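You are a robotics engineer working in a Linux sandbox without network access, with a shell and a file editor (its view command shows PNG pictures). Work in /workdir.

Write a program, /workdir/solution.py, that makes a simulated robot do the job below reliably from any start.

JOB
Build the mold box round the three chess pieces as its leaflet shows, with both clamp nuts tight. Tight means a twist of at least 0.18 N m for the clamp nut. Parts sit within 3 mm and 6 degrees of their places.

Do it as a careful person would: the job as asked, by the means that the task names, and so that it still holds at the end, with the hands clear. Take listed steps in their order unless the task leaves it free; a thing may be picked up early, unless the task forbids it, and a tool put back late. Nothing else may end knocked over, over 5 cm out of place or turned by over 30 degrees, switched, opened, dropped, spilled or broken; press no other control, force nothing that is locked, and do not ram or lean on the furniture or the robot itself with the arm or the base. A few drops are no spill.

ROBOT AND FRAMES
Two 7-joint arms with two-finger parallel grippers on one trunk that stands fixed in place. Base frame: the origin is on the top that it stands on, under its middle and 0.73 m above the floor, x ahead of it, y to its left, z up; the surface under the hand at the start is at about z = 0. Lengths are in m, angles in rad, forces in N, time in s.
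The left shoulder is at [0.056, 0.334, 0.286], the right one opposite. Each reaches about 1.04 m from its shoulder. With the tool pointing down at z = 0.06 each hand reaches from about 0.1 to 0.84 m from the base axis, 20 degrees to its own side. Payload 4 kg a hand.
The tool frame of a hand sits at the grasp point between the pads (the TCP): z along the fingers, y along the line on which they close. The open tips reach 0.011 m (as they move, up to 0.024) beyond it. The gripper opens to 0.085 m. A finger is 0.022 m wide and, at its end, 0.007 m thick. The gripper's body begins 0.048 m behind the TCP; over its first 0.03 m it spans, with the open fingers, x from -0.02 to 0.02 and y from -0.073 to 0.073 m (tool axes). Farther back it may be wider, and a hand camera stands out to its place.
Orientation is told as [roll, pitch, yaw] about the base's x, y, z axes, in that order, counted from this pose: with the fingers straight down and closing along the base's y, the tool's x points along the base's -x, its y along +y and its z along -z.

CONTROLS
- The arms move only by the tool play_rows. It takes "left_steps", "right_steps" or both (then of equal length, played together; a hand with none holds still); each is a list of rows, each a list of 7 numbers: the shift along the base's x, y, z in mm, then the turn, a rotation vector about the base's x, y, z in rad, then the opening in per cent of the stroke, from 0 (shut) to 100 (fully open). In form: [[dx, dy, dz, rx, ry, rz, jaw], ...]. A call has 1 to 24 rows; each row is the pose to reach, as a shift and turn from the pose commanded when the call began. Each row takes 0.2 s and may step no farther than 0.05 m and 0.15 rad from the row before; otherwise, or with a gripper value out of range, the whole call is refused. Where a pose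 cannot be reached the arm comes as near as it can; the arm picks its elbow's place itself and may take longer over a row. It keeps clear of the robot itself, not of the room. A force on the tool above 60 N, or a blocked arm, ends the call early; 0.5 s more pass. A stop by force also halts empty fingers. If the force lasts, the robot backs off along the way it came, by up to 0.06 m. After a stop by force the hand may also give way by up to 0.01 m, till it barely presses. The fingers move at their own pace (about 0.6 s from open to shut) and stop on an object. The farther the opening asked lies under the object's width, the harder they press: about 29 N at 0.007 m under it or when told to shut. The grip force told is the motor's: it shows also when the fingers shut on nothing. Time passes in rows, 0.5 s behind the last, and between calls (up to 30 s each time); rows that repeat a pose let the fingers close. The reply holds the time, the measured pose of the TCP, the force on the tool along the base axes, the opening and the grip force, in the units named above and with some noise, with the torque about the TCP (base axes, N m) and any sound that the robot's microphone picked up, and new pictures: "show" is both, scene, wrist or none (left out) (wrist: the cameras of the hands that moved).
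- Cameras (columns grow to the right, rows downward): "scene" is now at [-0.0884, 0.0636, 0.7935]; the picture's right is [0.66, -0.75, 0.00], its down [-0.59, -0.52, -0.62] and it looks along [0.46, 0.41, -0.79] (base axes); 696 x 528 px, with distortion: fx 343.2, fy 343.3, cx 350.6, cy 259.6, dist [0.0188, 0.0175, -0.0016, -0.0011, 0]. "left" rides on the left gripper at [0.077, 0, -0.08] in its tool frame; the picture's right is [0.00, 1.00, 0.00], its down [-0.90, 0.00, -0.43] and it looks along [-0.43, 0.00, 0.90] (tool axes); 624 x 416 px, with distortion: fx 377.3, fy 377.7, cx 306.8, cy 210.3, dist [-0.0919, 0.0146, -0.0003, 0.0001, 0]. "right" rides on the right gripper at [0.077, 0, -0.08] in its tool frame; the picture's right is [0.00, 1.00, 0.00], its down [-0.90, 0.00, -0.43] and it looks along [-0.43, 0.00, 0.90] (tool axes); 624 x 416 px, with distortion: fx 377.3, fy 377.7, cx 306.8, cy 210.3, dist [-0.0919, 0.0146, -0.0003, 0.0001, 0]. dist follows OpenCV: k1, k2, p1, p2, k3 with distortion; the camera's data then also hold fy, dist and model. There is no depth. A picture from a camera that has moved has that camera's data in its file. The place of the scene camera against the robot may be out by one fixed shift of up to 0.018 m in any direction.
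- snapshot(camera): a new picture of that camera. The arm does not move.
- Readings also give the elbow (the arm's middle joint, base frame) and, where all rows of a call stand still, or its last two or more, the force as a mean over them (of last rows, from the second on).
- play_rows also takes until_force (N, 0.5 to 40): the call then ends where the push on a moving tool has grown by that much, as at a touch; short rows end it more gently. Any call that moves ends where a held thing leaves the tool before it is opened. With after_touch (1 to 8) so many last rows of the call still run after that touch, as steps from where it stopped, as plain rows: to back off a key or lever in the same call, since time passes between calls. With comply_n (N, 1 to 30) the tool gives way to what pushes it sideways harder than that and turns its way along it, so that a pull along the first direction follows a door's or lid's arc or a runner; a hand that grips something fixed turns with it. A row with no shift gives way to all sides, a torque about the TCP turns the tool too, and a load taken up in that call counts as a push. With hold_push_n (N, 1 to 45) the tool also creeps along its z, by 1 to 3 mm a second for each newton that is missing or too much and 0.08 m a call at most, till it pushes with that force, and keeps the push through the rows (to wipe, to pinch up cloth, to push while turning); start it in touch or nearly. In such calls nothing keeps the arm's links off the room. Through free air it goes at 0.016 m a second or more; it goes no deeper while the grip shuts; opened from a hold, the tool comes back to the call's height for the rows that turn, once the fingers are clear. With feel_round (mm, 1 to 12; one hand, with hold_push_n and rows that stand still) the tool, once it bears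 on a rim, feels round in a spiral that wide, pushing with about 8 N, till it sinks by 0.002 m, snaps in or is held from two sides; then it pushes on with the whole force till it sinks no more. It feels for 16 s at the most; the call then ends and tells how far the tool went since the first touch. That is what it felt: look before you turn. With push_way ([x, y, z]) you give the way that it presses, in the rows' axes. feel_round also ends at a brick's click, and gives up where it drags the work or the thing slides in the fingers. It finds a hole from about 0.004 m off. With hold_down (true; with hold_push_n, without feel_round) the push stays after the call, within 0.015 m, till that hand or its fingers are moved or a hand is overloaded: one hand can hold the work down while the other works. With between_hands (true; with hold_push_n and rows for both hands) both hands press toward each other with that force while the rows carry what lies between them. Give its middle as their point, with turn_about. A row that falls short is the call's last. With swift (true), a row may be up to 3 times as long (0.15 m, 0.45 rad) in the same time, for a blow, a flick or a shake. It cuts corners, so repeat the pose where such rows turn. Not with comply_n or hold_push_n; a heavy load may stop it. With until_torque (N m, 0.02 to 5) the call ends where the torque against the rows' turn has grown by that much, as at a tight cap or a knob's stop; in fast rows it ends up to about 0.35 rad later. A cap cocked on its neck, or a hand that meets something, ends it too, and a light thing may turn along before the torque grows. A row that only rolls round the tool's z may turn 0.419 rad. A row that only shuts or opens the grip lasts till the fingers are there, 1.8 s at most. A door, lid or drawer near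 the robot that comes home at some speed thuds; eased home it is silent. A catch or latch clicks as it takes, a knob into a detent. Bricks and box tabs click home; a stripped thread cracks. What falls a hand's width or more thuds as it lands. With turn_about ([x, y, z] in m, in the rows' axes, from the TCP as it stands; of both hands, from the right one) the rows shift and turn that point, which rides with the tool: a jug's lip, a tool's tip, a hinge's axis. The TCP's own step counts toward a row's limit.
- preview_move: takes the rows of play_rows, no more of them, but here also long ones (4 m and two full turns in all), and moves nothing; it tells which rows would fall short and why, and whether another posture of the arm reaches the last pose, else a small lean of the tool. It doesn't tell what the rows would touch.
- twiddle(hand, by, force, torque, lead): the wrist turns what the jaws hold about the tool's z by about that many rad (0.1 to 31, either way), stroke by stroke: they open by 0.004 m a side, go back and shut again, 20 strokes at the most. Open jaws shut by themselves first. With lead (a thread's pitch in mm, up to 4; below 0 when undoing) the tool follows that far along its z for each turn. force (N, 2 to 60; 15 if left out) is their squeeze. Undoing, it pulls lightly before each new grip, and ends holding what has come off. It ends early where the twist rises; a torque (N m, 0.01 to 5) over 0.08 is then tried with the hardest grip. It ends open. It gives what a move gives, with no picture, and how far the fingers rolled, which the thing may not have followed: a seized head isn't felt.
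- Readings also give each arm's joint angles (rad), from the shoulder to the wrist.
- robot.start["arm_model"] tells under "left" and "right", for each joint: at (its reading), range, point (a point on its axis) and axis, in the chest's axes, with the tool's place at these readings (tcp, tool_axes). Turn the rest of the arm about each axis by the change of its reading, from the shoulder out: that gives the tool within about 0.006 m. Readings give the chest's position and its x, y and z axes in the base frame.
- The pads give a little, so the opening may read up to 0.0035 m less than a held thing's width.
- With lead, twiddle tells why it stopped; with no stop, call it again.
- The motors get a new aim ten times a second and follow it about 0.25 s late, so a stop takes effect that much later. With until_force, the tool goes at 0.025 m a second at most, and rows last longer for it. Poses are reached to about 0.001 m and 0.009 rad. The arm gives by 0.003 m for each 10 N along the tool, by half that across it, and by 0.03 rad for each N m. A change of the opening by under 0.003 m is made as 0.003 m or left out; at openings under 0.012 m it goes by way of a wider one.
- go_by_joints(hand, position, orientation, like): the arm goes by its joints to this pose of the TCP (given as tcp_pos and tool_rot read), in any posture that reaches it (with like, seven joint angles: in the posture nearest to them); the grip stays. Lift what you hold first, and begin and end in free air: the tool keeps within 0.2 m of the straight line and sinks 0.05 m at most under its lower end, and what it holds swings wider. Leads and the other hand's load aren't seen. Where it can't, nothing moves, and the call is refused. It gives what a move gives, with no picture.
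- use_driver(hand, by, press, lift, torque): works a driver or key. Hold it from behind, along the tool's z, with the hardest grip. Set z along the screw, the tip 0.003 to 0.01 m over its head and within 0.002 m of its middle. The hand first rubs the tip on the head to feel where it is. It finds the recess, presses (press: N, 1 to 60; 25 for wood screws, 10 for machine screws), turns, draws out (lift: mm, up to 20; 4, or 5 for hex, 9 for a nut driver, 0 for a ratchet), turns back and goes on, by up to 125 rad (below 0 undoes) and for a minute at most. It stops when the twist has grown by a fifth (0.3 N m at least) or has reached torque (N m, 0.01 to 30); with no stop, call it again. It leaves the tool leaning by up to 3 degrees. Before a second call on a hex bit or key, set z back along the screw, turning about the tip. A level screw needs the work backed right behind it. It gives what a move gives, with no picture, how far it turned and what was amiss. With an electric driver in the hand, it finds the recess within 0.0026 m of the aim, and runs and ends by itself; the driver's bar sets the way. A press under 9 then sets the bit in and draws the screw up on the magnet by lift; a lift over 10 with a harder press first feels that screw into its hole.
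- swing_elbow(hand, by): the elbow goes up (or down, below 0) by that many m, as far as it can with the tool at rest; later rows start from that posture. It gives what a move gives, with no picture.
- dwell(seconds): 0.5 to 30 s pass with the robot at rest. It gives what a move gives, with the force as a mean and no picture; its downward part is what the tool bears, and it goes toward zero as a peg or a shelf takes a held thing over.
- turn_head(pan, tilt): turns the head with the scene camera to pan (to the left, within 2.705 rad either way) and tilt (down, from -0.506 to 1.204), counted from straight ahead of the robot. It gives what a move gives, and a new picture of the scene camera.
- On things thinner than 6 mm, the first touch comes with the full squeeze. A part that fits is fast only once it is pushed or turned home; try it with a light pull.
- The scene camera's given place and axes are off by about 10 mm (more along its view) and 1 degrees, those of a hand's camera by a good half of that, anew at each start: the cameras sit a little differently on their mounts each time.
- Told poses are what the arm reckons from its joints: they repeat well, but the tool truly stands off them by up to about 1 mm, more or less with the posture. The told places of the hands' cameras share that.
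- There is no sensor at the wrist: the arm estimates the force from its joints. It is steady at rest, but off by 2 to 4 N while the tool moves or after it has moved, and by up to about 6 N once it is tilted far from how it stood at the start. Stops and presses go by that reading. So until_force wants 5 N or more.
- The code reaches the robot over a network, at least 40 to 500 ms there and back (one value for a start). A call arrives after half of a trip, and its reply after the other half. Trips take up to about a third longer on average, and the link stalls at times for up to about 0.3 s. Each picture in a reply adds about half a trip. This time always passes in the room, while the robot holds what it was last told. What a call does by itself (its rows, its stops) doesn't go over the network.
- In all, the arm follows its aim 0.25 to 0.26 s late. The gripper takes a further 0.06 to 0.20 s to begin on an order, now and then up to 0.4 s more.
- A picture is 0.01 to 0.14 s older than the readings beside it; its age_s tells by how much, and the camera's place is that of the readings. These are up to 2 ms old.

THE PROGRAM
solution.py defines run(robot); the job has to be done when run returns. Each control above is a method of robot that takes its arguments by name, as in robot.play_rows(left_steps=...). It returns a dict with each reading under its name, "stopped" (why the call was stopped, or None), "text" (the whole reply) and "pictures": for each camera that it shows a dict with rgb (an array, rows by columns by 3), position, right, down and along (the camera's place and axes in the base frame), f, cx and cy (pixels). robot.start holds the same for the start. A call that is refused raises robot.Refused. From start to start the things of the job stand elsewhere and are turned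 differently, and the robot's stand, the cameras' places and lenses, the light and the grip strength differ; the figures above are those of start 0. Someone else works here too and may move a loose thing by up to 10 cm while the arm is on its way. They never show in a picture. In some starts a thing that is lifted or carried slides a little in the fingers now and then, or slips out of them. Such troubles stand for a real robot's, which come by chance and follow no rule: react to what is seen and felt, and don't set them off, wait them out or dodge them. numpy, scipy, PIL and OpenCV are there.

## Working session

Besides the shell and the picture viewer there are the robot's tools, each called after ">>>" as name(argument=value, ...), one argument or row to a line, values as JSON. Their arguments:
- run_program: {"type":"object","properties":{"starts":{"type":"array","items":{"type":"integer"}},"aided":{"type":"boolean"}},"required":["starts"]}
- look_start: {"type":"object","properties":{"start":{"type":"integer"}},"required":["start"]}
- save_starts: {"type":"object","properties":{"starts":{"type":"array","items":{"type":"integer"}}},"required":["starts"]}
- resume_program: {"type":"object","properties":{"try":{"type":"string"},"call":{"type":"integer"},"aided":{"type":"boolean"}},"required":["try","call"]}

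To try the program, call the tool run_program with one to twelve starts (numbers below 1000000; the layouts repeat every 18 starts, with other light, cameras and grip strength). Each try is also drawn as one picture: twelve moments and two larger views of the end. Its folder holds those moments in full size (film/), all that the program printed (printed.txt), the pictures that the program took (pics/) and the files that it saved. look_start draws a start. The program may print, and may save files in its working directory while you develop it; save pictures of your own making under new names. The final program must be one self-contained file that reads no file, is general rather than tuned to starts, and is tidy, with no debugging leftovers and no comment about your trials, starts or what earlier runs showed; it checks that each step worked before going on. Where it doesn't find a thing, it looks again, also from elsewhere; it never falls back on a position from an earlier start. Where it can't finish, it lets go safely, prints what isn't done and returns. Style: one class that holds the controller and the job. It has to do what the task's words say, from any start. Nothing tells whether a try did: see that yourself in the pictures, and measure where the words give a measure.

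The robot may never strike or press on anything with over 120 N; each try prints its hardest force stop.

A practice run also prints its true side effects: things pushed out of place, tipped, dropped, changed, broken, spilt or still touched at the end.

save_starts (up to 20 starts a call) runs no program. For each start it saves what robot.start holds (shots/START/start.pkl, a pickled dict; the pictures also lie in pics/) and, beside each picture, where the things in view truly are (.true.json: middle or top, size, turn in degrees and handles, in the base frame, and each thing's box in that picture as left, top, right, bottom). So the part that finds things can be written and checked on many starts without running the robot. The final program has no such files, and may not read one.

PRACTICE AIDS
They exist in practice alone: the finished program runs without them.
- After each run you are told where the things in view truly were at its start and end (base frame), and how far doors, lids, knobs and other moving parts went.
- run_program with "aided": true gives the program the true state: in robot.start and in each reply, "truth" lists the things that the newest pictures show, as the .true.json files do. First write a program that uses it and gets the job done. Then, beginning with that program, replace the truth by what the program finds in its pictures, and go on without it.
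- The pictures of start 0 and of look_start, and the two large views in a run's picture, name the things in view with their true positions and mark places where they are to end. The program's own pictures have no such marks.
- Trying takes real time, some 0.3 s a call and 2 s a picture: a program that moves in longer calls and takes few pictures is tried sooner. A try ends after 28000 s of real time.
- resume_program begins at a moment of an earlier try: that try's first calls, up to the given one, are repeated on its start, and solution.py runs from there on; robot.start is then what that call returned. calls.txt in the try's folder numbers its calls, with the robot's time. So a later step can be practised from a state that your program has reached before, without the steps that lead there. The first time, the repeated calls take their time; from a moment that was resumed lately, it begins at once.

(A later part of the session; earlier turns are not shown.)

```bash
cd /workdir && grep -v "travel\|unwind\|find_base" runs/006_start7/printed.txt | sed 's/np.float64//g; s/array//g' | cut -c1-230 | head -190
```

```text
[ 39 t111 c10] mounts {'left': '[ 6.3 -2.8 12.6] [ 0.3 -0.  -0.1]', 'right': '[-1.9  4.4 -7.5] [-0.4  0.4  0.2]'}
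[ 39 t111 c10]    leaflet [480.  -8.   0.] [  0.   0. -84.] False err [-17.    0.1  -0.5] yaw 4 tilt 0
[ 39 t111 c10]    leaflet [ 468. -608.    0.] [  0.   0. -88.] False err [ -28.6 -606.6   -0.5] yaw 0 tilt 0
[ 39 t111 c10]    base [377.6  14.8   0. ] [   0.     0.  -100.4] False err [-0.4 -0.2 -0.5] yaw -0 tilt 0
[ 83 t204 c23]    leaflet [497.3  -3.    0.5] [  2.7   0.3 -87.6] False 
[ 83 t204 c23]    leaflet [ 481.7 -632.     0.8] [ -2.3  -0.6 -90.1] False 
[ 83 t204 c23]    base [377.6  14.8   0. ] [   0.     0.  -100.4] False err [-0.4 -0.2 -0.5] yaw -0 tilt 0
[ 83 t204 c23]    frame [229.8  28.9  10.2] [ 0.1  0.1 89.9] False err [-0.2 -1.1 -1.8] yaw 180 tilt 0
[ 83 t204 c23]    rack [374.9 263.9   0. ] [-0.   0.  -0.1] False 
[ 83 t204 c23]    short wall [374.8 203.5   4. ] [-0.   0.  -0.2] False err [-0.2 -1.5 -0. ] yaw -0 tilt 0
[ 83 t204 c23]    long wall [374.9 243.5   4. ] [-0.   0.  -0.2] False err [-0.1 -1.5 -0. ] yaw -0 tilt 0
[ 83 t204 c23]    short wall [375.1 283.5   4. ] [-0.   0.  -0.2] False err [ 0.1 -1.5 -0. ] yaw -0 tilt 0
[ 83 t204 c23]    long wall [375.2 323.5   4. ] [-0.   0.  -0.2] False err [ 0.2 -1.5 -0. ] yaw -0 tilt 0
[ 83 t204 c23]    post [ 305.6 -139.7   -0. ] [   0.     0.  -130.7] False err [ 0.6  0.3 -0.7] yaw 0 tilt 0
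[ 83 t204 c23]    post [ 217.8 -114.     0. ] [ 0.  -0.  90.9] False err [-0.2 -0.  -0.6] yaw -0 tilt 0
[ 83 t204 c23]    pawn [ 355.5 -145.    -0. ] [-0.  0. -0.] True err [-0.5 -0.   0.2] yaw -154 tilt 0
[ 83 t204 c23]    rook [ 155.4 -149.4   -0. ] [ 0. -0.  0.] False err [ 0.4  1.6 -1.5] yaw -108 tilt 0
[ 83 t204 c23]    bishop [232.8 292.4  -0.1] [ 0. -0. -0.] False err [-185.2  605.4   -0.6] yaw -27 tilt 0
[ 83 t204 c23]    post [ 282.6 -241.6   -0. ] [-0.  -0.  36.3] False err [ 0.5 -1.6 -0.7] yaw 1 tilt 0
[ 83 t204 c23]    rook [104.5 -16.8  -0. ] [-0.  0. -0.] False err [-50.5 134.2  -1.5] yaw -108 tilt 0
[ 83 t204 c23]    post [ 194.4 -235.4   -0. ] [ 0.  -0.  -7.7] False err [-0.6 -0.4 -0.7] yaw 0 tilt 0
[ 83 t204 c23]    bishop [ 417.4 -314.6   -0. ] [ 0. -0.  0.] False err [-0.6 -1.6 -0.5] yaw -27 tilt 0
[ 83 t204 c23]    nut [ 309.9 -631.2    0. ] [ 0.  0. -0.] False err [ 203.9 -616.2    0. ] yaw 118 tilt 0
[ 83 t204 c23]    nut [ 309.1 -700.6   -0. ] [-0.  0. -0.] False err [ 203.1 -685.6   -0. ] yaw 118 tilt 0
[ 83 t204 c25] plan rook ((1.01), ('left', (0.0), 4), ([ 0.155, -0.149]), ([-0.039,  0.   ]))
[ 90 t226 c26] measure rook True [ 155.2 -150.1   -0. ] [ 0. -0. -0.] err [ 0.2  0.9 -1.5] yaw -108 tilt 0
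[ 90 t226 c27] plan rook ((0.56), ('left', (0.0), 4), ([ 0.155, -0.15 ]), ([-0.039,  0.   ]))
[ 95 t240 c27] picked rook width 0.0268 grip [-0.5 -0.1 54.8] [ 179.7   -0.  -119.9]
[ 97 t243 c27]   grip [-1.7  0.  58.7] [ 179.2   -0.8 -119.8] 0.69 172 0.66 w 0.0268 err [ 0.9  2.1 -5.5] yaw -108 tilt 0
[ 97 t243 c27]   base [377.7  16.2  -0. ] [  -0.     0.  -100.4] 1.0 287 0.14 err [-0.3  1.2 -0.5] yaw -0 tilt 0
[ 99 t246 c28]   grip [-2.5  0.3 60.1] [ 180.    -1.2 -119.9] 0.68 205 0.77 w 0.0268 err [ 0.8  2.5 -7. ] yaw -108 tilt 1
[ 99 t246 c28]   base [377.7  15.7  -0.3] [  -0.1    0.1 -100.4] 0.97 321 0.2 err [-0.2  0.7 -0.8] yaw -0 tilt 0
[101 t249 c28] inserted rook -0.0003841465839645314 [0.7, 3.1, 4.2]
[104 t253 c28]   base [377.8  16.   -0. ] [  -0.     0.1 -100.4] 0.99 294 0.17 err [-0.2  1.  -0.5] yaw -0 tilt 0
[104 t253 c28] filled [('resin rook', ([-37.7,   0.4,  36. ]), 0, [0.011, 0.06])]
[104 t253 c30] plan bishop ((1.03), ('right', (0.0), 17), ([ 0.417, -0.315]), ([0.002, 0.   ]))
[111 t276 c31] measure bishop True [ 417.4 -314.9   -0. ] [-0. -0. -0.] err [-0.6 -1.9 -0.5] yaw -27 tilt 0
[111 t276 c32] plan bishop ((0.67), ('right', (0.0), 17), ([ 0.417, -0.315]), ([0.002, 0.   ]))
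[116 t288 c32] picked bishop width 0.0176 grip [ 0.2 -0.  50.3] [-179.9   -0.1   75.2]
[119 t293 c32]   grip [-0.1  0.4 52.3] [179.9  -0.4  75.4] 0.9 105 0.29 w 0.0176 err [-0.5 -1.7 -2. ] yaw -28 tilt 0
[119 t293 c32]   base [377.4  13.3   0.4] [  -0.    -0.  -100.4] 1.0 248 0.15 err [-0.6 -1.7 -0.1] yaw -0 tilt 0
[121 t296 c32]   grip [-0.8  0.4 53.9] [-179.9   -0.4   75.7] 0.79 104 0.68 w 0.0176 err [-0.4 -3.3 -3.4] yaw -28 tilt 0
[121 t296 c32]   base [377.6  13.2  -0.4] [  -0.     0.1 -100.4] 0.94 248 0.21 err [-0.4 -1.8 -0.9] yaw -0 tilt 0
[123 t299 c32] inserted bishop -0.0017352913817882815 [-0.4, 0.3, -2.5]
[126 t303 c32]   base [377.5  13.3  -0.1] [  -0.     0.1 -100.4] 1.0 242 0.19 err [-0.5 -1.9 -0.6] yaw -0 tilt 0
[126 t303 c32] filled [('resin bishop', ([-0.6, -0.7, 39. ]), 0, [0.011, 0.066])]
[126 t303 c35] plan pawn ((0.99), ('right', (0.0), 21), ([ 0.355, -0.145]), ([0.039, 0.   ]))
[129 t309 c35] measure pawn True [ 356.2 -146.    -0. ] [-0. -0. -0.] err [ 0.2 -1.   0.2] yaw -154 tilt 0
[129 t309 c37] plan pawn ((0.94), ('right', (0.0), 21), ([ 0.356, -0.146]), ([0.039, 0.   ]))
[134 t323 c37] picked pawn width 0.0176 grip [ 0.4  0.2 44.8] [179.9  -0.1 135.3]
[136 t326 c37]   grip [-0.4  0.  46.5] [178.9   0.7 135.3] 1.0 96 0.17 w 0.0176 err [ 0.2 -1.2 -2. ] yaw -153 tilt 0
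[136 t326 c38]   base [377.8  13.2  -0.1] [  -0.     0.  -100.4] 0.97 224 0.19 err [-0.2 -1.8 -0.6] yaw -0 tilt 0
[138 t329 c38]   grip [-0.6  0.4 47.2] [179.7  -0.  135.3] 0.81 94 0.5 w 0.0176 err [ 0.6 -2.8 -2.3] yaw -154 tilt 1
[138 t329 c38]   base [377.7  13.3  -0.5] [  -0.1    0.1 -100.3] 0.91 215 0.32 err [-0.2 -1.8 -1. ] yaw -0 tilt 0
[140 t332 c38] inserted pawn -0.000600875366659627 [0.7, 0.7, 0.7]
[143 t336 c38]   base [377.4  13.3  -0.2] [  -0.     0.1 -100.4] 0.91 216 0.31 err [-0.6 -1.8 -0.7] yaw -0 tilt 0
[143 t336 c38] filled [('resin pawn', ([37. , -0.8, 33. ]), 0, [0.011, 0.056])]
[143 t336 c39] plan post ((0.91), ('right', (0.0), 0), ([ 0.306, -0.141]), ([ 0.068, -0.036]))
[145 t340 c39] measure post True [ 304.9 -140.7    0. ] [   0.     0.  -131.2] err [-0.1 -0.7 -0.6] yaw -0 tilt 0
[145 t340 c40] plan post ((0.91), ('right', (0.0), 0), ([ 0.305, -0.141]), ([ 0.068, -0.036]))
[150 t352 c40] picked post width 0.02 grip [-0.7  0.2 69.6] [-180.    -0.  -179.9]
[153 t358 c40]   grip [ 0.2 -0.3 69.3] [179.7   0.8 179.9] 1.0 106 0.11 w 0.02 err [-0.6 -0.5 -0.2] yaw -0 tilt 0
[153 t358 c40]   base [378.4  14.3  -0.3] [  -0.1   -0.1 -100.3] 0.9 306 0.33 err [ 0.5 -0.7 -0.8] yaw -0 tilt 0
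[155 t361 c40]   grip [-0.2 -0.6 70. ] [179.6   0.9 179.7] 0.99 135 0.17 w 0.02 err [-0.4 -0.4 -1.1] yaw -0 tilt 1
[155 t361 c41]   base [378.4  14.6  -0.6] [  -0.2   -0.1 -100.4] 0.94 247 0.33 err [ 0.6 -0.4 -1.1] yaw -0 tilt 0
[157 t365 c41] inserted post 0.00158712637493523 [-1.1, -1.0, 6.2]
[160 t368 c41]   base [378.6  14.6  -0.5] [  -0.1   -0.1 -100.3] 0.95 299 0.32 err [ 0.7 -0.3 -1. ] yaw -0 tilt 0
[160 t368 c41] filled [('corner post', ([ 67.4, -37.1,  43. ]), 0, [0.008, 0.077]), ('corner post', ([ 278.5, -135.8,   35. ]), 0, [0.0, 0.069]), ('corner post', ([ 155.4, -134.9,   35. ]), 0, [0.0, 0.069]), ('corner post', ([267.
[160 t368 c42] plan post ((1.07), ('left', (0.0), 1), ([ 0.218, -0.115]), ([0.068, 0.036]))
[168 t393 c43] measure post True [ 218.1 -114.4   -0. ] [ 0.  -0.  91.3] err [ 0.1 -0.4 -0.7] yaw 0 tilt 0
[168 t393 c43] plan post ((0.63), ('left', (0.0), 1), ([ 0.218, -0.114]), ([0.068, 0.036]))
[173 t406 c43] picked post width 0.02 grip [-0.1  0.1 69.8] [-179.8    0.1  -89.9]
[175 t408 c43]   grip [-0.2  0.3 69.5] [-179.     0.3  -89.4] 0.88 164 0.34 w 0.02 err [ 0.7 -0.4 -0.7] yaw -1 tilt 0
[175 t408 c43]   base [377.2  15.1  -0.2] [   0.    -0.1 -100.4] 0.95 306 0.26 err [-0.9  0.2 -0.7] yaw -0 tilt 0
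[177 t412 c43]   grip [-0.6 -0.2 70.3] [-179.4    0.1  -89.2] 0.98 122 0.19 w 0.02 err [-0.6  0.4 -1.1] yaw -1 tilt 1
[177 t412 c43]   base [377.1  15.4  -0.1] [  -0.    -0.  -100.4] 0.91 207 0.38 err [-0.9  0.4 -0.6] yaw -0 tilt 0
[179 t415 c43] inserted post 0.0014938091801038056 [-0.4, 1.4, 5.2]
[182 t419 c44]   base [377.4  15.3  -0.1] [   0.1   -0.  -100.4] 0.89 257 0.38 err [-0.7  0.3 -0.6] yaw -0 tilt 0
[182 t419 c44] filled [('corner post', ([ 67.8, -35.8,  43. ]), 0, [0.008, 0.077]), ('corner post', ([ 279.1, -134.2,   35. ]), 0, [0.0, 0.069]), ('corner post', ([67.8, 36.4, 43. ]), 0, [0.008, 0.077]), ('corner post', ([268.3, -
[182 t419 c44] plan post ((0.95), ('left', (0.0), 0), ([ 0.282, -0.24 ]), ([-0.068,  0.036]))
[186 t428 c44] measure post True [ 282.7 -240.3   -0. ] [-0.  -0.  35.4] err [ 0.7 -0.3 -0.7] yaw 0 tilt 0
[186 t428 c45] plan post ((0.83), ('left', (0.0), 0), ([ 0.283, -0.24 ]), ([-0.068,  0.036]))
[191 t440 c45] picked post width 0.02 grip [ 0.4  0.5 68.9] [-179.8   -0.1 -180. ]
[193 t445 c45]   grip [ 0.5  0.3 69.9] [-179.6   -0.1 -179.2] 0.96 166 0.25 w 0.02 err [-0.7 -0.2 -1. ] yaw -0 tilt 1
[193 t445 c45]   base [377.   15.3   0. ] [   0.     0.  -100.3] 0.88 274 0.42 err [-1.   0.3 -0.5] yaw -0 tilt 0
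[195 t449 c45]   grip [ 0.4  0.4 69.4] [-179.8    0.5 -179.6] 0.99 165 0.11 w 0.02 err [ 0.1  0.4 -0.6] yaw -0 tilt 0
[195 t449 c45]   base [376.7  15.4  -0.1] [  -0.1   -0.  -100.3] 0.71 201 0.72 err [-1.2  0.4 -0.6] yaw -0 tilt 0
[197 t452 c45] inserted post 0.0014003073354055956 [-0.4, 1.2, 4.8]
[200 t456 c45]   base [376.9  15.4  -0.3] [  -0.    -0.  -100.3] 0.84 261 0.49 err [-1.1  0.4 -0.8] yaw -0 tilt 0
[200 t456 c45] filled [('corner post', ([ 67.8, -35.3,  43. ]), 0, [0.008, 0.077]), ('corner post', ([ 279. , -134.1,   35. ]), 0, [0.0, 0.069]), ('corner post', ([67.9, 36.8, 43. ]), 0, [0.008, 0.077]), ('corner post', ([-68.2,  
[200 t456 c46] plan post ((1.13), ('left', (0.0), 2), ([ 0.195, -0.234]), ([-0.068, -0.036]))
[203 t461 c46] measure post True [ 194.7 -234.4    0. ] [ 0.  -0.  -7.7] err [-0.3  0.6 -0.6] yaw 0 tilt 0
[203 t461 c46] plan post ((1.09), ('left', (0.0), 2), ([ 0.195, -0.234]), ([-0.068, -0.036]))
[208 t473 c46] picked post width 0.02 grip [-0.4 -0.8 70.1] [-179.6   -0.2    0.1]
[210 t477 c46]   grip [ 0.  -0.4 68.7] [-179.3    0.4    0.2] 0.72 166 0.59 w 0.02 err [-0.2 -0.4  0.5] yaw -0 tilt 1
[210 t477 c46]   base [377.5  16.4  -0.3] [  -0.    -0.  -100.5] 0.97 147 0.18 err [-0.5  1.5 -0.8] yaw -0 tilt 0
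[212 t480 c47]   grip [-0.5 -0.7 70.3] [-179.3   -0.7    0.4] 0.86 167 0.38 w 0.02 err [ 0.5 -0.3 -1.1] yaw 0 tilt 0
[212 t480 c47]   base [377.6  16.   -0.5] [  -0.1   -0.  -100.5] 0.92 180 0.3 err [-0.3  1.  -1. ] yaw -0 tilt 0
[214 t483 c47] inserted post 0.0020438813274606116 [0.8, 2.0, 6.4]
[217 t487 c47]   base [377.5  16.   -0.9] [  -0.    -0.  -100.4] 0.92 170 0.29 err [-0.5  1.  -1.4] yaw -0 tilt 0
[217 t487 c47] filled [('corner post', ([ 68.6, -35.6,  43. ]), 0, [0.008, 0.077]), ('corner post', ([-67.5, -36.3,  43. ]), 0, [0.008, 0.077]), ('corner post', ([68.5, 36.5, 43. ]), 0, [0.008, 0.077]), ('corner post', ([-67.6,  3
[217 t487 c48] plan short wall ((2.02), ('left', (0.0), 1), ([0.375, 0.204]), ([0.068, 0.   ]))
[220 t494 c48] measure short wall True [376.7 205.3   4. ] [ 0.4  0.  -0.3] err [1.7 0.  0. ] yaw -0 tilt 0
[220 t494 c49] plan short wall ((2.0), ('left', (0.0), 1), ([0.377, 0.205]), ([0.068, 0.   ]))
[225 t506 c49] picked short wall width 0.0048 grip [-0.3  0.7 72.3] [179.8  -0.    0.1]
[227 t509 c49]   grip [-3.2  0.5 75.3] [179.7  -1.   -0. ] 0.87 155 0.44 w 0.0048 err [-0.8  0.1 -3.6] yaw -0 tilt 1
[227 t509 c49]   base [377.   15.1   0.1] [   0.     0.  -100.4] 0.83 282 0.44 err [-1.   0.1 -0.4] yaw -0 tilt 0
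[229 t511 c49]   grip [-2.9 -0.9 75.5] [180.   -1.4   2. ] 0.76 152 0.58 w 0.0048 err [-0.5  1.8 -3.3] yaw -2 tilt 1
[229 t511 c49]   base [377.1  15.    0.1] [   0.     0.  -100.4] 0.81 268 0.52 err [-0.9  0.  -0.4] yaw -0 tilt 0
[231 t518 c50] inserted short wall -0.0007168492806372689 [1.7, 4.0, 0.8]
[234 t522 c50]   base [376.8  15.1  -0.4] [   0.     0.  -100.5] 0.77 224 0.64 err [-1.2  0.1 -0.9] yaw -0 tilt 0
[234 t522 c50] filled [('short wall', ([-265.1,  -50.8,   35. ]), 0, [0.004, 0.066]), ('short wall', ([68.1,  0.5, 47. ]), 0, [0.016, 0.078])]
[234 t522 c50] plan short wall ((2.07), ('left', (0.0), 1), ([0.375, 0.284]), ([-0.068,  0.   ]))
[236 t525 c51] measure short wall True [376.3 285.6   4. ] [ 0.8  0.  -0. ] err [ 1.3  0.2 -0. ] yaw -0 tilt 0
[236 t525 c51] plan short wall ((2.07), ('left', (0.0), 1), ([0.376, 0.286]), ([-0.068,  0.   ]))
[241 t538 c51] picked short wall width 0.0048 grip [ 0.   0.7 72.4] [179.7   0.4  -0.2]
[243 t540 c51]   grip [-2.9  0.3 75. ] [179.7  -0.7  -0.1] 0.9 156 0.38 w 0.0048 err [-1.   0.2 -3.3] yaw -0 tilt 0
[243 t540 c51]   base [376.7  15.5   0.3] [   0.    -0.1 -100.4] 0.87 279 0.47 err [-1.3  0.5 -0.2] yaw -0 tilt 0
[245 t542 c51]   grip [-2.6 -1.  75. ] [180.   -1.4   2.1] 0.76 154 0.6 w 0.0048 err [-0.3  1.6 -2.6] yaw -2 tilt 1
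[245 t542 c52]   base [376.8  15.7  -0. ] [   0.1   -0.  -100.5] 0.83 258 0.44 err [-1.3  0.8 -0.5] yaw -1 tilt 0
[247 t549 c52] inserted short wall -7.544124075400949e-05 [0.1, 0.5, 1.3]
[250 t552 c52]   base [376.5  15.9  -0.6] [   0.     0.  -100.5] 0.85 229 0.46 err [-1.6  0.8 -1.1] yaw -1 tilt 0
[250 t552 c52] filled [('short wall', ([-67.5,   1.3,  47. ]), 0, [0.016, 0.078]), ('short wall', ([68.8,  1.1, 47. ]), 0, [0.016, 0.078])]
[250 t552 c52] plan long wall ((0.97), ('left', (0.0), 1), ([0.375, 0.244]), ([0.   , 0.036]))
[252 t555 c52] measure long wall True [376.  245.2   3.8] [ 0.2  0.  -0.2] err [ 1.   0.1 -0.2] yaw -0 tilt 0
[252 t555 c53] plan long wall ((0.96), ('left', (0.0), 1), ([0.376, 0.245]), ([0.   , 0.036]))
[257 t567 c53] picked long wall width 0.0048 grip [ 0.  -0.1 69.2] [-180.    -0.2   -0.3]
[259 t571 c53]   grip [-1.6 -0.2 76.4] [-179.4   -1.7   -0. ] 0.86 281 0.48 w 0.0048 err [ 0.2  0.4 -7.6] yaw 0 tilt 0
[259 t571 c53]   base [377.8  16.    0.2] [   0.     0.  -100.4] 0.71 182 0.74 err [-0.2  1.  -0.3] yaw -0 tilt 0
[261 t573 c53]   grip [-3.3 -1.2 79.9] [-179.    -2.2    0.1] 0.9 278 0.44 w 0.0048 err [  0.3   0.5 -11.3] yaw -0 tilt 2
[261 t573 c53]   base [378.   16.5   0.3] [   0.     0.  -100.4] 0.76 164 0.55 err [-0.   1.5 -0.2] yaw -0 tilt 0
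[263 t580 c53] inserted long wall -0.0015579586005196877 [0.8, 0.2, -1.6]
[266 t584 c54]   base [378.5  19.9   0.2] [   0.    -0.  -100.4] 0.8 161 0.49 err [ 0.5  5.  -0.3] yaw -0 tilt 0
[266 t584 c54] filled [('long wall', ([-299.5,  -58.4,   35. ]), 0, [0.004, 0.066]), ('long wall', ([ 3.7, 34.7, 47. ]), 0, [0.016, 0.078])]
[266 t584 c54] plan long wall ((1.08), ('left', (0.0), 1), ([0.375, 0.324]), ([ 0.   , -0.036]))
[268 t588 c54] measure long wall True [376.5 324.3   3.9] [-0.2  0.  -0.2] err [ 1.5 -0.6 -0.1] yaw -0 tilt 0
[268 t588 c54] plan long wall ((1.03), ('left', (0.0), 1), ([0.376, 0.324]), ([ 0.   , -0.036]))
[273 t600 c54] picked long wall width 0.0048 grip [-0.1 -0.3 68.9] [-179.7    0.3    0.1]
[275 t604 c54]   grip [-2.7  0.  71.2] [-178.9   -1.4   -0.3] 0.85 261 0.42 w 0.0048 err [-0.8  0.6 -2.4] yaw 0 tilt 0
[275 t604 c55]   base [377.8  16.    0.3] [   0.     0.  -100.5] 0.74 154 0.6 err [-0.2  1.  -0.2] yaw -0 tilt 0
[277 t606 c55]   grip [-2.5 -0.2 71.6] [-178.8   -2.    -0. ] 0.89 278 0.32 w 0.0048 err [-0.6  0.2 -2.5] yaw 0 tilt 2
[277 t606 c55]   base [377.8  16.1  -0.2] [  -0.     0.1 -100.5] 0.86 131 0.38 err [-0.2  1.  -0.7] yaw -0 tilt 0
[279 t613 c55] inserted long wall 0.0012965321628175264 [0.1, 0.1, 4.7]
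[282 t616 c55]   base [377.5  16.1  -0.4] [  -0.1    0.1 -100.5] 0.86 122 0.4 err [-0.4  1.1 -0.9] yaw -0 tilt 0
[282 t616 c55] filled [('long wall', ([  0.5, -35. ,  47. ]), 0, [0.016, 0.078]), ('long wall', ([-0.2, 35. , 47. ]), 0, [0.016, 0.078])]
[282 t616 c57] plan frame ((0.99), ('left', (0.0), 2), ([0.23 , 0.029]), ([0., 0.]))
[284 t620 c57] measure frame True [230.   30.    9.9] [-0.1 -0.2 89.8] err [-0.   0.  -2.1] yaw 180 tilt 0
[284 t620 c59] plan frame ((0.98), ('left', (0.0), 2), ([0.23, 0.03]), ([0., 0.]))
[289 t633 c59] picked frame width 0.016 grip [ -0.3 -40.4  21.6] [179.9  -0.  179.8]
[291 t636 c59]   grip [ -0.6 -39.8  21.3] [179.9   0.1 180. ] 0.86 152 0.35 w 0.016 err [-0.6  0.2 -1.4] yaw -180 tilt 0
[291 t636 c59]   base [378.   17.8   0.4] [  -0.    -0.  -100.5] 0.82 77 0.43 err [-0.   2.8 -0.1] yaw -1 tilt 0
[293 t638 c59]   grip [ -0.3 -40.2  21.4] [179.7   0.6 180. ] 0.87 151 0.35 w 0.016 err [-0.3  0.4 -2. ] yaw 180 tilt 0
[293 t638 c59]   base [378.6  18.3   1.2] [   0.     0.  -100.5] 0.82 76 0.48 err [0.6 3.3 0.7] yaw -0 tilt 0
[295 t642 c59] inserted frame 0.0010481087213200964 [-0.6, -1.6, 2.5]
[298 t646 c60]   base [377.9  17.3   0.2] [  -0.    -0.  -100.7] 0.76 120 0.6 err [-0.1  1.3 -0.3] yaw 0 tilt 0
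[298 t646 c60] filled [('top frame', ([ 1.3,  0.4, 82. ]), 0, [0.078, 0.086])]
[298 t646 c64] plan nut ((1.67), ('right', (0.0), 7), ([ 0.309, -0.701]), ([0.102, 0.   ]))
[304 t666 c65] measure nut False [ 309.1 -700.6   -0. ] [-0.  0. -0.] err [ 203.1 -685.6   -0. ] yaw 118 tilt 0
[304 t666 c68] plan nut ((1.39), ('right', (0.0), 8), ([ 0.313, -0.604]), ([0.102, 0.   ]))
[306 t672 c68] measure nut False [ 313.3 -603.8   -0. ] [-0. -0.  0.] err [ 207.3 -588.8   -0. ] yaw 118 tilt 0
[306 t672 c70] plan nut None
Traceback (most recent call last):
  File "solution.py", line 1475, in run
    try: _S.job.run()
         ~~~~~~~~~~^^
  File "solution.py", line 1399, in run
    self.fill([seat for seat in free if seat.kind == free[0].kind])
    ~~~~~~~~~^^^^^^^^^^^^^^^^^^^^^^^^^^^^^^^^^^^^^^^^^^^^^^^^^^^^^^
  File "solution.py", line 1447, in new
    t = _time.process_time(); r = old(self, *a, **k); _S.cpu += _time.process_time() - _time.process_time()
                                  ~~~^^^^^^^^^^^^^^^
  File "solution.py", line 1375, in fill
    plan = self.approach(seats)
  File "solution.py", line 1299, in approach
    raise RuntimeError(f"no way to take the {name}")
RuntimeError: no way to take the nut
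[306 t672 c70] end
```

```bash
cd /workdir; ls; wc -l src/*; cat src/00_head.py src/10_geometry.py src/20_models.py
```

```text
dev
pics
runs
shots
solution.py
src
start0
v
   16 src/00_head.py
  116 src/10_geometry.py
  157 src/20_models.py
  186 src/30_arm.py
  331 src/40_vision.py
  598 src/50_class.py
 1404 total
"""Builds the mold box round the three chess pieces.

The order is the leaflet's: chess pieces, corner posts, walls, top frame, clamp nuts.
Parts are found by their colour and measured by fitting their outlines in the pictures
of the hand cameras, which are first calibrated on the mold base. Each part is looked at
before it is taken, again in the hand over its seat, and once more after it is let go.
"""
from itertools import product
from types import SimpleNamespace

import cv2
import numpy as np
from scipy.optimize import least_squares
from scipy.spatial import Delaunay
from scipy.spatial.transform import Rotation


# ----------------------------------------------------------------------------
# Poses (4 x 4 matrices) and meshes
# ----------------------------------------------------------------------------

UP = np.array([0.0, 0.0, 1.0])
TOOL_DOWN = np.diag([-1.0, 1.0, -1.0])


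def pose_of(position=(0, 0, 0), rotation=None):
    pose = np.eye(4)
    pose[:3, 3] = position
    if rotation is not None:
        pose[:3, :3] = rotation
    return pose


def turn(vector):
    return cv2.Rodrigues(np.asarray(vector, float))[0]


def turn_vector(rotation):
    return Rotation.from_matrix(rotation).as_rotvec()


def flat_pose(x, y, z=0.0, yaw=0.0):
    return pose_of((x, y, z), turn((0, 0, yaw)))


def nudge(six):
    """The pose of a shift (three numbers) and a turn (three more)."""
    return pose_of(six[:3], turn(six[3:]))


def shifted(pose, shift):
    return pose_of(pose[:3, 3] + shift, pose[:3, :3])


def inverse(pose):
    return pose_of(-pose[:3, :3].T @ pose[:3, 3], pose[:3, :3].T)


def carry(pose, points):
    return np.asarray(points) @ pose[:3, :3].T + pose[:3, 3]


def yaw_of(pose):
    return np.arctan2(pose[1, 0], pose[0, 0])


def tilt_of(pose):
    return np.arccos(np.clip(pose[2, 2], -1, 1))


def apart(a, b):
    """Level distance between two poses."""
    return np.hypot(*(a[:2, 3] - b[:2, 3]))


def rectangle(half_x, half_y, x=0.0, y=0.0):
    return np.array([[-1, -1], [1, -1], [1, 1], [-1, 1]]) * [half_x, half_y] + [x, y]


def circle(radius, x=0.0, y=0.0, sides=32):
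    angle = np.arange(sides) * 2 * np.pi / sides
    radius = radius * (1 + np.pi ** 2 / (3 * sides ** 2))
    return radius * np.c_[np.cos(angle), np.sin(angle)] + [x, y]


def solid(shell, *holes, colour):
    """A closed mesh in m from rings (z, anticlockwise polygon) in mm, listed bottom up."""
    points, faces, ends = [], [], ([], [])
    for k, rings in enumerate((shell,) + holes):
        n, first = len(rings[0][1]), len(points)
        for z, polygon in rings:
            points += [(x, y, z) for x, y in polygon]
        for low in range(first, len(points) - n, n):
            for i in range(n):
                a, b = low + i, low + (i + 1) % n
                pair = [(a, b, b + n), (a, b + n, a + n)]
                faces += [face[::-1] for face in pair] if k else pair
        ends[0].append(np.arange(first, first + n))
        ends[1].append(np.arange(len(points) - n, len(points)))
    points = np.array(points, float)
    for loops, order in zip(ends, (-1, 1)):
        index = np.concatenate(loops)
        for face in index[Delaunay(points[index, :2]).simplices]:
            middle = tuple(points[face, :2].mean(0))
            inside = sum(cv2.pointPolygonTest(points[loop, :2].astype("f4"), middle, False) > 0
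                         for loop in loops)
            if inside == 1:
                faces.append(tuple(face[::order]))
    return mesh_of(points / 1000, np.array(faces), np.full(len(faces), colour))


def block(half_x, half_y, low, high, x=0.0, y=0.0, *, colour):
    polygon = rectangle(half_x, half_y, x, y)
    return solid([(low, polygon), (high, polygon)], colour=colour)


def turned(profile, x=0.0, y=0.0, sides=32):
    """The rings of a lathe profile of (z, radius)."""
    return [(z, circle(radius, x, y, sides)) for z, radius in profile]


def mesh_of(points, faces, colours):
    owner = {(face[i], face[(i + 1) % 3]): k for k, face in enumerate(faces) for i in range(3)}
    edges = [(a, b, k, owner[b, a]) for (a, b), k in owner.items() if a < b and (b, a) in owner]
    return SimpleNamespace(points=points, faces=faces, colours=colours, edges=np.array(edges))


def joined(*meshes):
    first = np.cumsum([0] + [len(mesh.points) for mesh in meshes])
    return mesh_of(np.vstack([mesh.points for mesh in meshes]),
                   np.vstack([mesh.faces + k for mesh, k in zip(meshes, first)]),
                   np.concatenate([mesh.colours for mesh in meshes]))


def surface_points(mesh, spacing=0.003):
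    points = []
    for a, b, c in mesh.points[mesh.faces]:
        steps = int(np.linalg.norm([b - a, c - a, c - b], axis=1).max() / spacing) + 1
        u, v = np.array(np.triu_indices(steps + 1))[:, :, None] / steps
        points.append(a + u * (b - a) + (1 - v) * (c - a))
    points = np.vstack(points)
    return points[np.unique(np.round(points / spacing), axis=0, return_index=True)[1]]


# ----------------------------------------------------------------------------
# The kit. Shapes are given in mm, with the origin in the middle of the underside.
# ----------------------------------------------------------------------------

BLUE, WHITE, PURPLE, GREEN, IVORY, YELLOW, ORANGE, WOOD, STEEL, BLACK, PAPER = range(11)

BASE_TOP, POCKET_FLOOR, SOCKET_FLOOR, WALL_TOP, FRAME_TOP, STUD_TOP = 14, 9, 6, 76, 84, 97
SOCKET_X, SOCKET_Y, STUD_X = 68, 36, 102
POCKETS = {"rook": (-39, 18.4), "bishop": (2, 15.9), "pawn": (39, 13.4)}
CORNERS = ((-1, -1), (1, -1), (1, 1), (-1, 1))
RACK_SLOTS = (("short wall", -60), ("long wall", -20), ("short wall", 20), ("long wall", 60))
RACK_FLOOR, RACK_TOP = 4, 18


def base_mesh():
    holes, floors = [], []
    for a, b in CORNERS:
        at = (a * SOCKET_X, b * SOCKET_Y)
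        holes.append([(z, rectangle(half, half, *at))
                      for z, half in ((0, 10.25), (BASE_TOP - 2, 10.25), (BASE_TOP, 11.1))])
        floors.append(block(10.25, 10.25, 1, SOCKET_FLOOR, *at, colour=WHITE))
    for x, radius in POCKETS.values():
        holes.append(turned([(0, radius), (BASE_TOP - 2, radius), (BASE_TOP, radius + 0.85)], x))
        floors.append(solid(turned([(1, radius), (POCKET_FLOOR, radius)], x), colour=WHITE))
    studs = [solid(turned([(BASE_TOP, 3.3), (STUD_TOP, 3.3)], x, sides=8), colour=STEEL)
             for x in (-STUD_X, STUD_X)]
    slab = solid([(z, rectangle(118, 54)) for z in (0, BASE_TOP)], *holes, colour=BLUE)
    return joined(slab, *floors, *studs)


def post_mesh():
    """A post with its grooves toward +x and +y."""
    def section(h, g):
        return np.array([(-h, -h), (h, -h), (h, -g), (5, -g), (5, g), (h, g),
                         (h, h), (g, h), (g, 5), (-g, 5), (-g, h), (-h, h)], float)
    return solid([(0, section(9.3, 3)), (1.5, section(9.9, 3)), (66.3, section(9.9, 3)),
                  (68.7, section(8.6, 4.2))], colour=PURPLE)


def wall_mesh(half):
    rings = ((0, half - 1, 1.7), (1.5, half, 2.5), (60.5, half, 2.5), (62, half - 1, 1.7))
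    return solid([(z, rectangle(x, y)) for z, x, y in rings], colour=ORANGE)


def frame_mesh():
    bevel = ((0, 1.2), (1.5, 0), (6.5, 0), (8, 1.2))
    window = [(z, rectangle(63.8 + more, 32 + more)) for z, more in bevel]
    bores = [turned([(z, 3.35 + more) for z, more in bevel], x, sides=12) for x in (-STUD_X, STUD_X)]
    return solid([(z, rectangle(116, 48)) for z in (0, 8)], window, *bores, colour=GREEN)


def leaflet_mesh(foot):
    """A leaflet that leans back from the x axis toward +y, with a foot of this depth."""
    return solid([(0, rectangle(210, foot / 2, 0, foot / 2)), (265, rectangle(210, 1, 0, 134))], colour=PAPER)


def piece_mesh(*profile):
    return solid(turned(profile, sides=20), colour=IVORY)


def pattern_of(face, half, cell, window=(0, 0)):
    """Points in and round a rectangular face, weighed to tell how well a colour fills just that face."""
    grid = np.dstack(np.meshgrid(*(np.arange(step / 2 - h - 3 * cell[0], h + 3 * cell[0], step)
                                   for h, step in zip(half, cell)))).reshape(-1, 2)
    inside = (np.abs(grid) < half).all(1) & ~(np.abs(grid) < window).all(1)
    points = carry(face, np.c_[grid, np.zeros(len(grid))] / 1000)
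    points[:, 2] = np.maximum(points[:, 2].round(4), 0)
    return SimpleNamespace(points=points, cell=cell[0] / 1000,
                           weights=(inside / inside.sum() - ~inside / (~inside).sum()) / 2)


def kind_of(mesh, width=0, holds=(), deep=0, spins=1, turns=1, room=0, floor=2,
            pattern=None, hull=None, spacing=3):
    """A kind of thing and how it is held.

    width: between the pads; holds: points that the pads close on, `deep` above their tips;
    spins: ways for the hand to face; turns: ways that it fits its seat; room: extra opening;
    floor: the least height of the finger tips.
    """
    low, high = mesh.points.min(0), mesh.points.max(0)
    return SimpleNamespace(
        mesh=mesh, cloud=surface_points(hull or mesh, spacing / 1000), colour=mesh.colours[0], pattern=pattern,
        middle=(low + high) / 2, half=(high - low) / 2, width=width / 1000, deep=deep / 1000,
        holds=np.array(holds) / 1000, spins=spins, turns=turns, room=room / 1000, floor=floor / 1000)


ANY = 24
LEAFLET_FACE = pose_of((0, 0.067, 0.1325), turn((np.arctan2(265, 134), 0, 0)))
KINDS = {
    "base": kind_of(base_mesh(), spacing=4, pattern=pattern_of(flat_pose(0, 0, BASE_TOP / 1000), (118, 54), (6, 6))),
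    "rack": kind_of(block(72, 75, 0, RACK_TOP, colour=WOOD), spacing=5,
                    pattern=pattern_of(flat_pose(0, 0, RACK_TOP / 1000), (72, 75), (6, 6))),
    "leaflet": kind_of(leaflet_mesh(2), hull=leaflet_mesh(193), spacing=12,
                       pattern=pattern_of(LEAFLET_FACE, (210, 148), (12, 24))),
    "rook": kind_of(piece_mesh((0, 18), (7, 18), (8, 17), (12, 10.8), (36, 9.5), (36.2, 13.4),
                               (44, 13.4), (47, 12)), 27, [(0, 0, 41)], 11, ANY, ANY, 18),
    "bishop": kind_of(piece_mesh((0, 15.5), (7, 15.5), (8, 14.5), (12, 9.6), (33.2, 4.8), (33.4, 8.9),
                                 (35, 8.9), (35.2, 4.5), (40.6, 8.4), (43.6, 8.4), (55, 1.8)),
                      18, [(0, 0, 37)], 11, ANY, ANY, 18),
    "pawn": kind_of(piece_mesh((0, 13), (7, 13), (8, 12), (12, 8.4), (27.2, 4.4), (27.4, 8.9), (29, 8.9),
                               (29.2, 4), (31.8, 6.6), (34.7, 7.8), (38.1, 7.8), (41, 6.6), (43.2, 4.2),
                               (44.4, 1.4)), 18, [(0, 0, 31)], 11, ANY, ANY, 18),
    "post": kind_of(post_mesh(), 20, [(0, 0, 57)], 12, 4, 1, 18),
    "long wall": kind_of(wall_mesh(62.5), 5, [(0, 0, 54)], 9, 2, 2, 18),
    "short wall": kind_of(wall_mesh(30.5), 5, [(0, 0, 54)], 6, 2, 2, 18),
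    "frame": kind_of(frame_mesh(), 16, [(x, y, 4) for x in (0, -22, 22, -40, 40) for y in (-40, 40)], 7, 2, 2, 16,
                     floor=-5, pattern=pattern_of(flat_pose(0, 0, 0.018), (116, 48), (5, 5), (64, 32))),
    "nut": kind_of(solid(turned([(0, 13), (14, 13)], sides=24),
                         turned([(0, 4), (1.5, 3), (12.5, 3), (14, 4)], sides=12), colour=YELLOW),
                   26, [(0, 0, 7)], 4, ANY, ANY, 16),
}


SMALL_PARTS = {PURPLE: ("post",), IVORY: ("rook", "bishop", "pawn", "nut")}


def thing_of(kind, pose):
    """A thing on the table; `seen_from` is the distance of the look that placed it."""
    return SimpleNamespace(kind=kind, pose=pose, seen_from=np.inf, sure=False, failed=[])


def body_of(thing):
    return KINDS[thing.kind].mesh, thing.pose


def middle_of(thing):
    return carry(thing.pose, KINDS[thing.kind].middle)


def seat_of(kind, x, y, z, quarter_turns, mouth):
    """A part's place on the base, and how far above that place it first meets its guide."""
    return SimpleNamespace(kind=kind, pose=flat_pose(x / 1000, y / 1000, z / 1000, quarter_turns * np.pi / 2),
                           depth=(mouth - z) / 1000, part=None)


def leaflet_steps():
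    return [
        [seat_of(kind, x, 0, POCKET_FLOOR, 0, BASE_TOP) for kind, (x, _) in POCKETS.items()],
        [seat_of("post", a * SOCKET_X, b * SOCKET_Y, SOCKET_FLOOR, k, BASE_TOP)
         for k, (a, b) in enumerate(CORNERS)],
        [seat_of("short wall", x, 0, BASE_TOP, 1, WALL_TOP - 1) for x in (-SOCKET_X, SOCKET_X)]
        + [seat_of("long wall", 0, y, BASE_TOP, 0, WALL_TOP - 1) for y in (-SOCKET_Y, SOCKET_Y)],
        [seat_of("frame", 0, 0, WALL_TOP, 0, STUD_TOP)],
        [seat_of("nut", x, 0, FRAME_TOP, 0, STUD_TOP) for x in (-STUD_X, STUD_X)],
    ]
```

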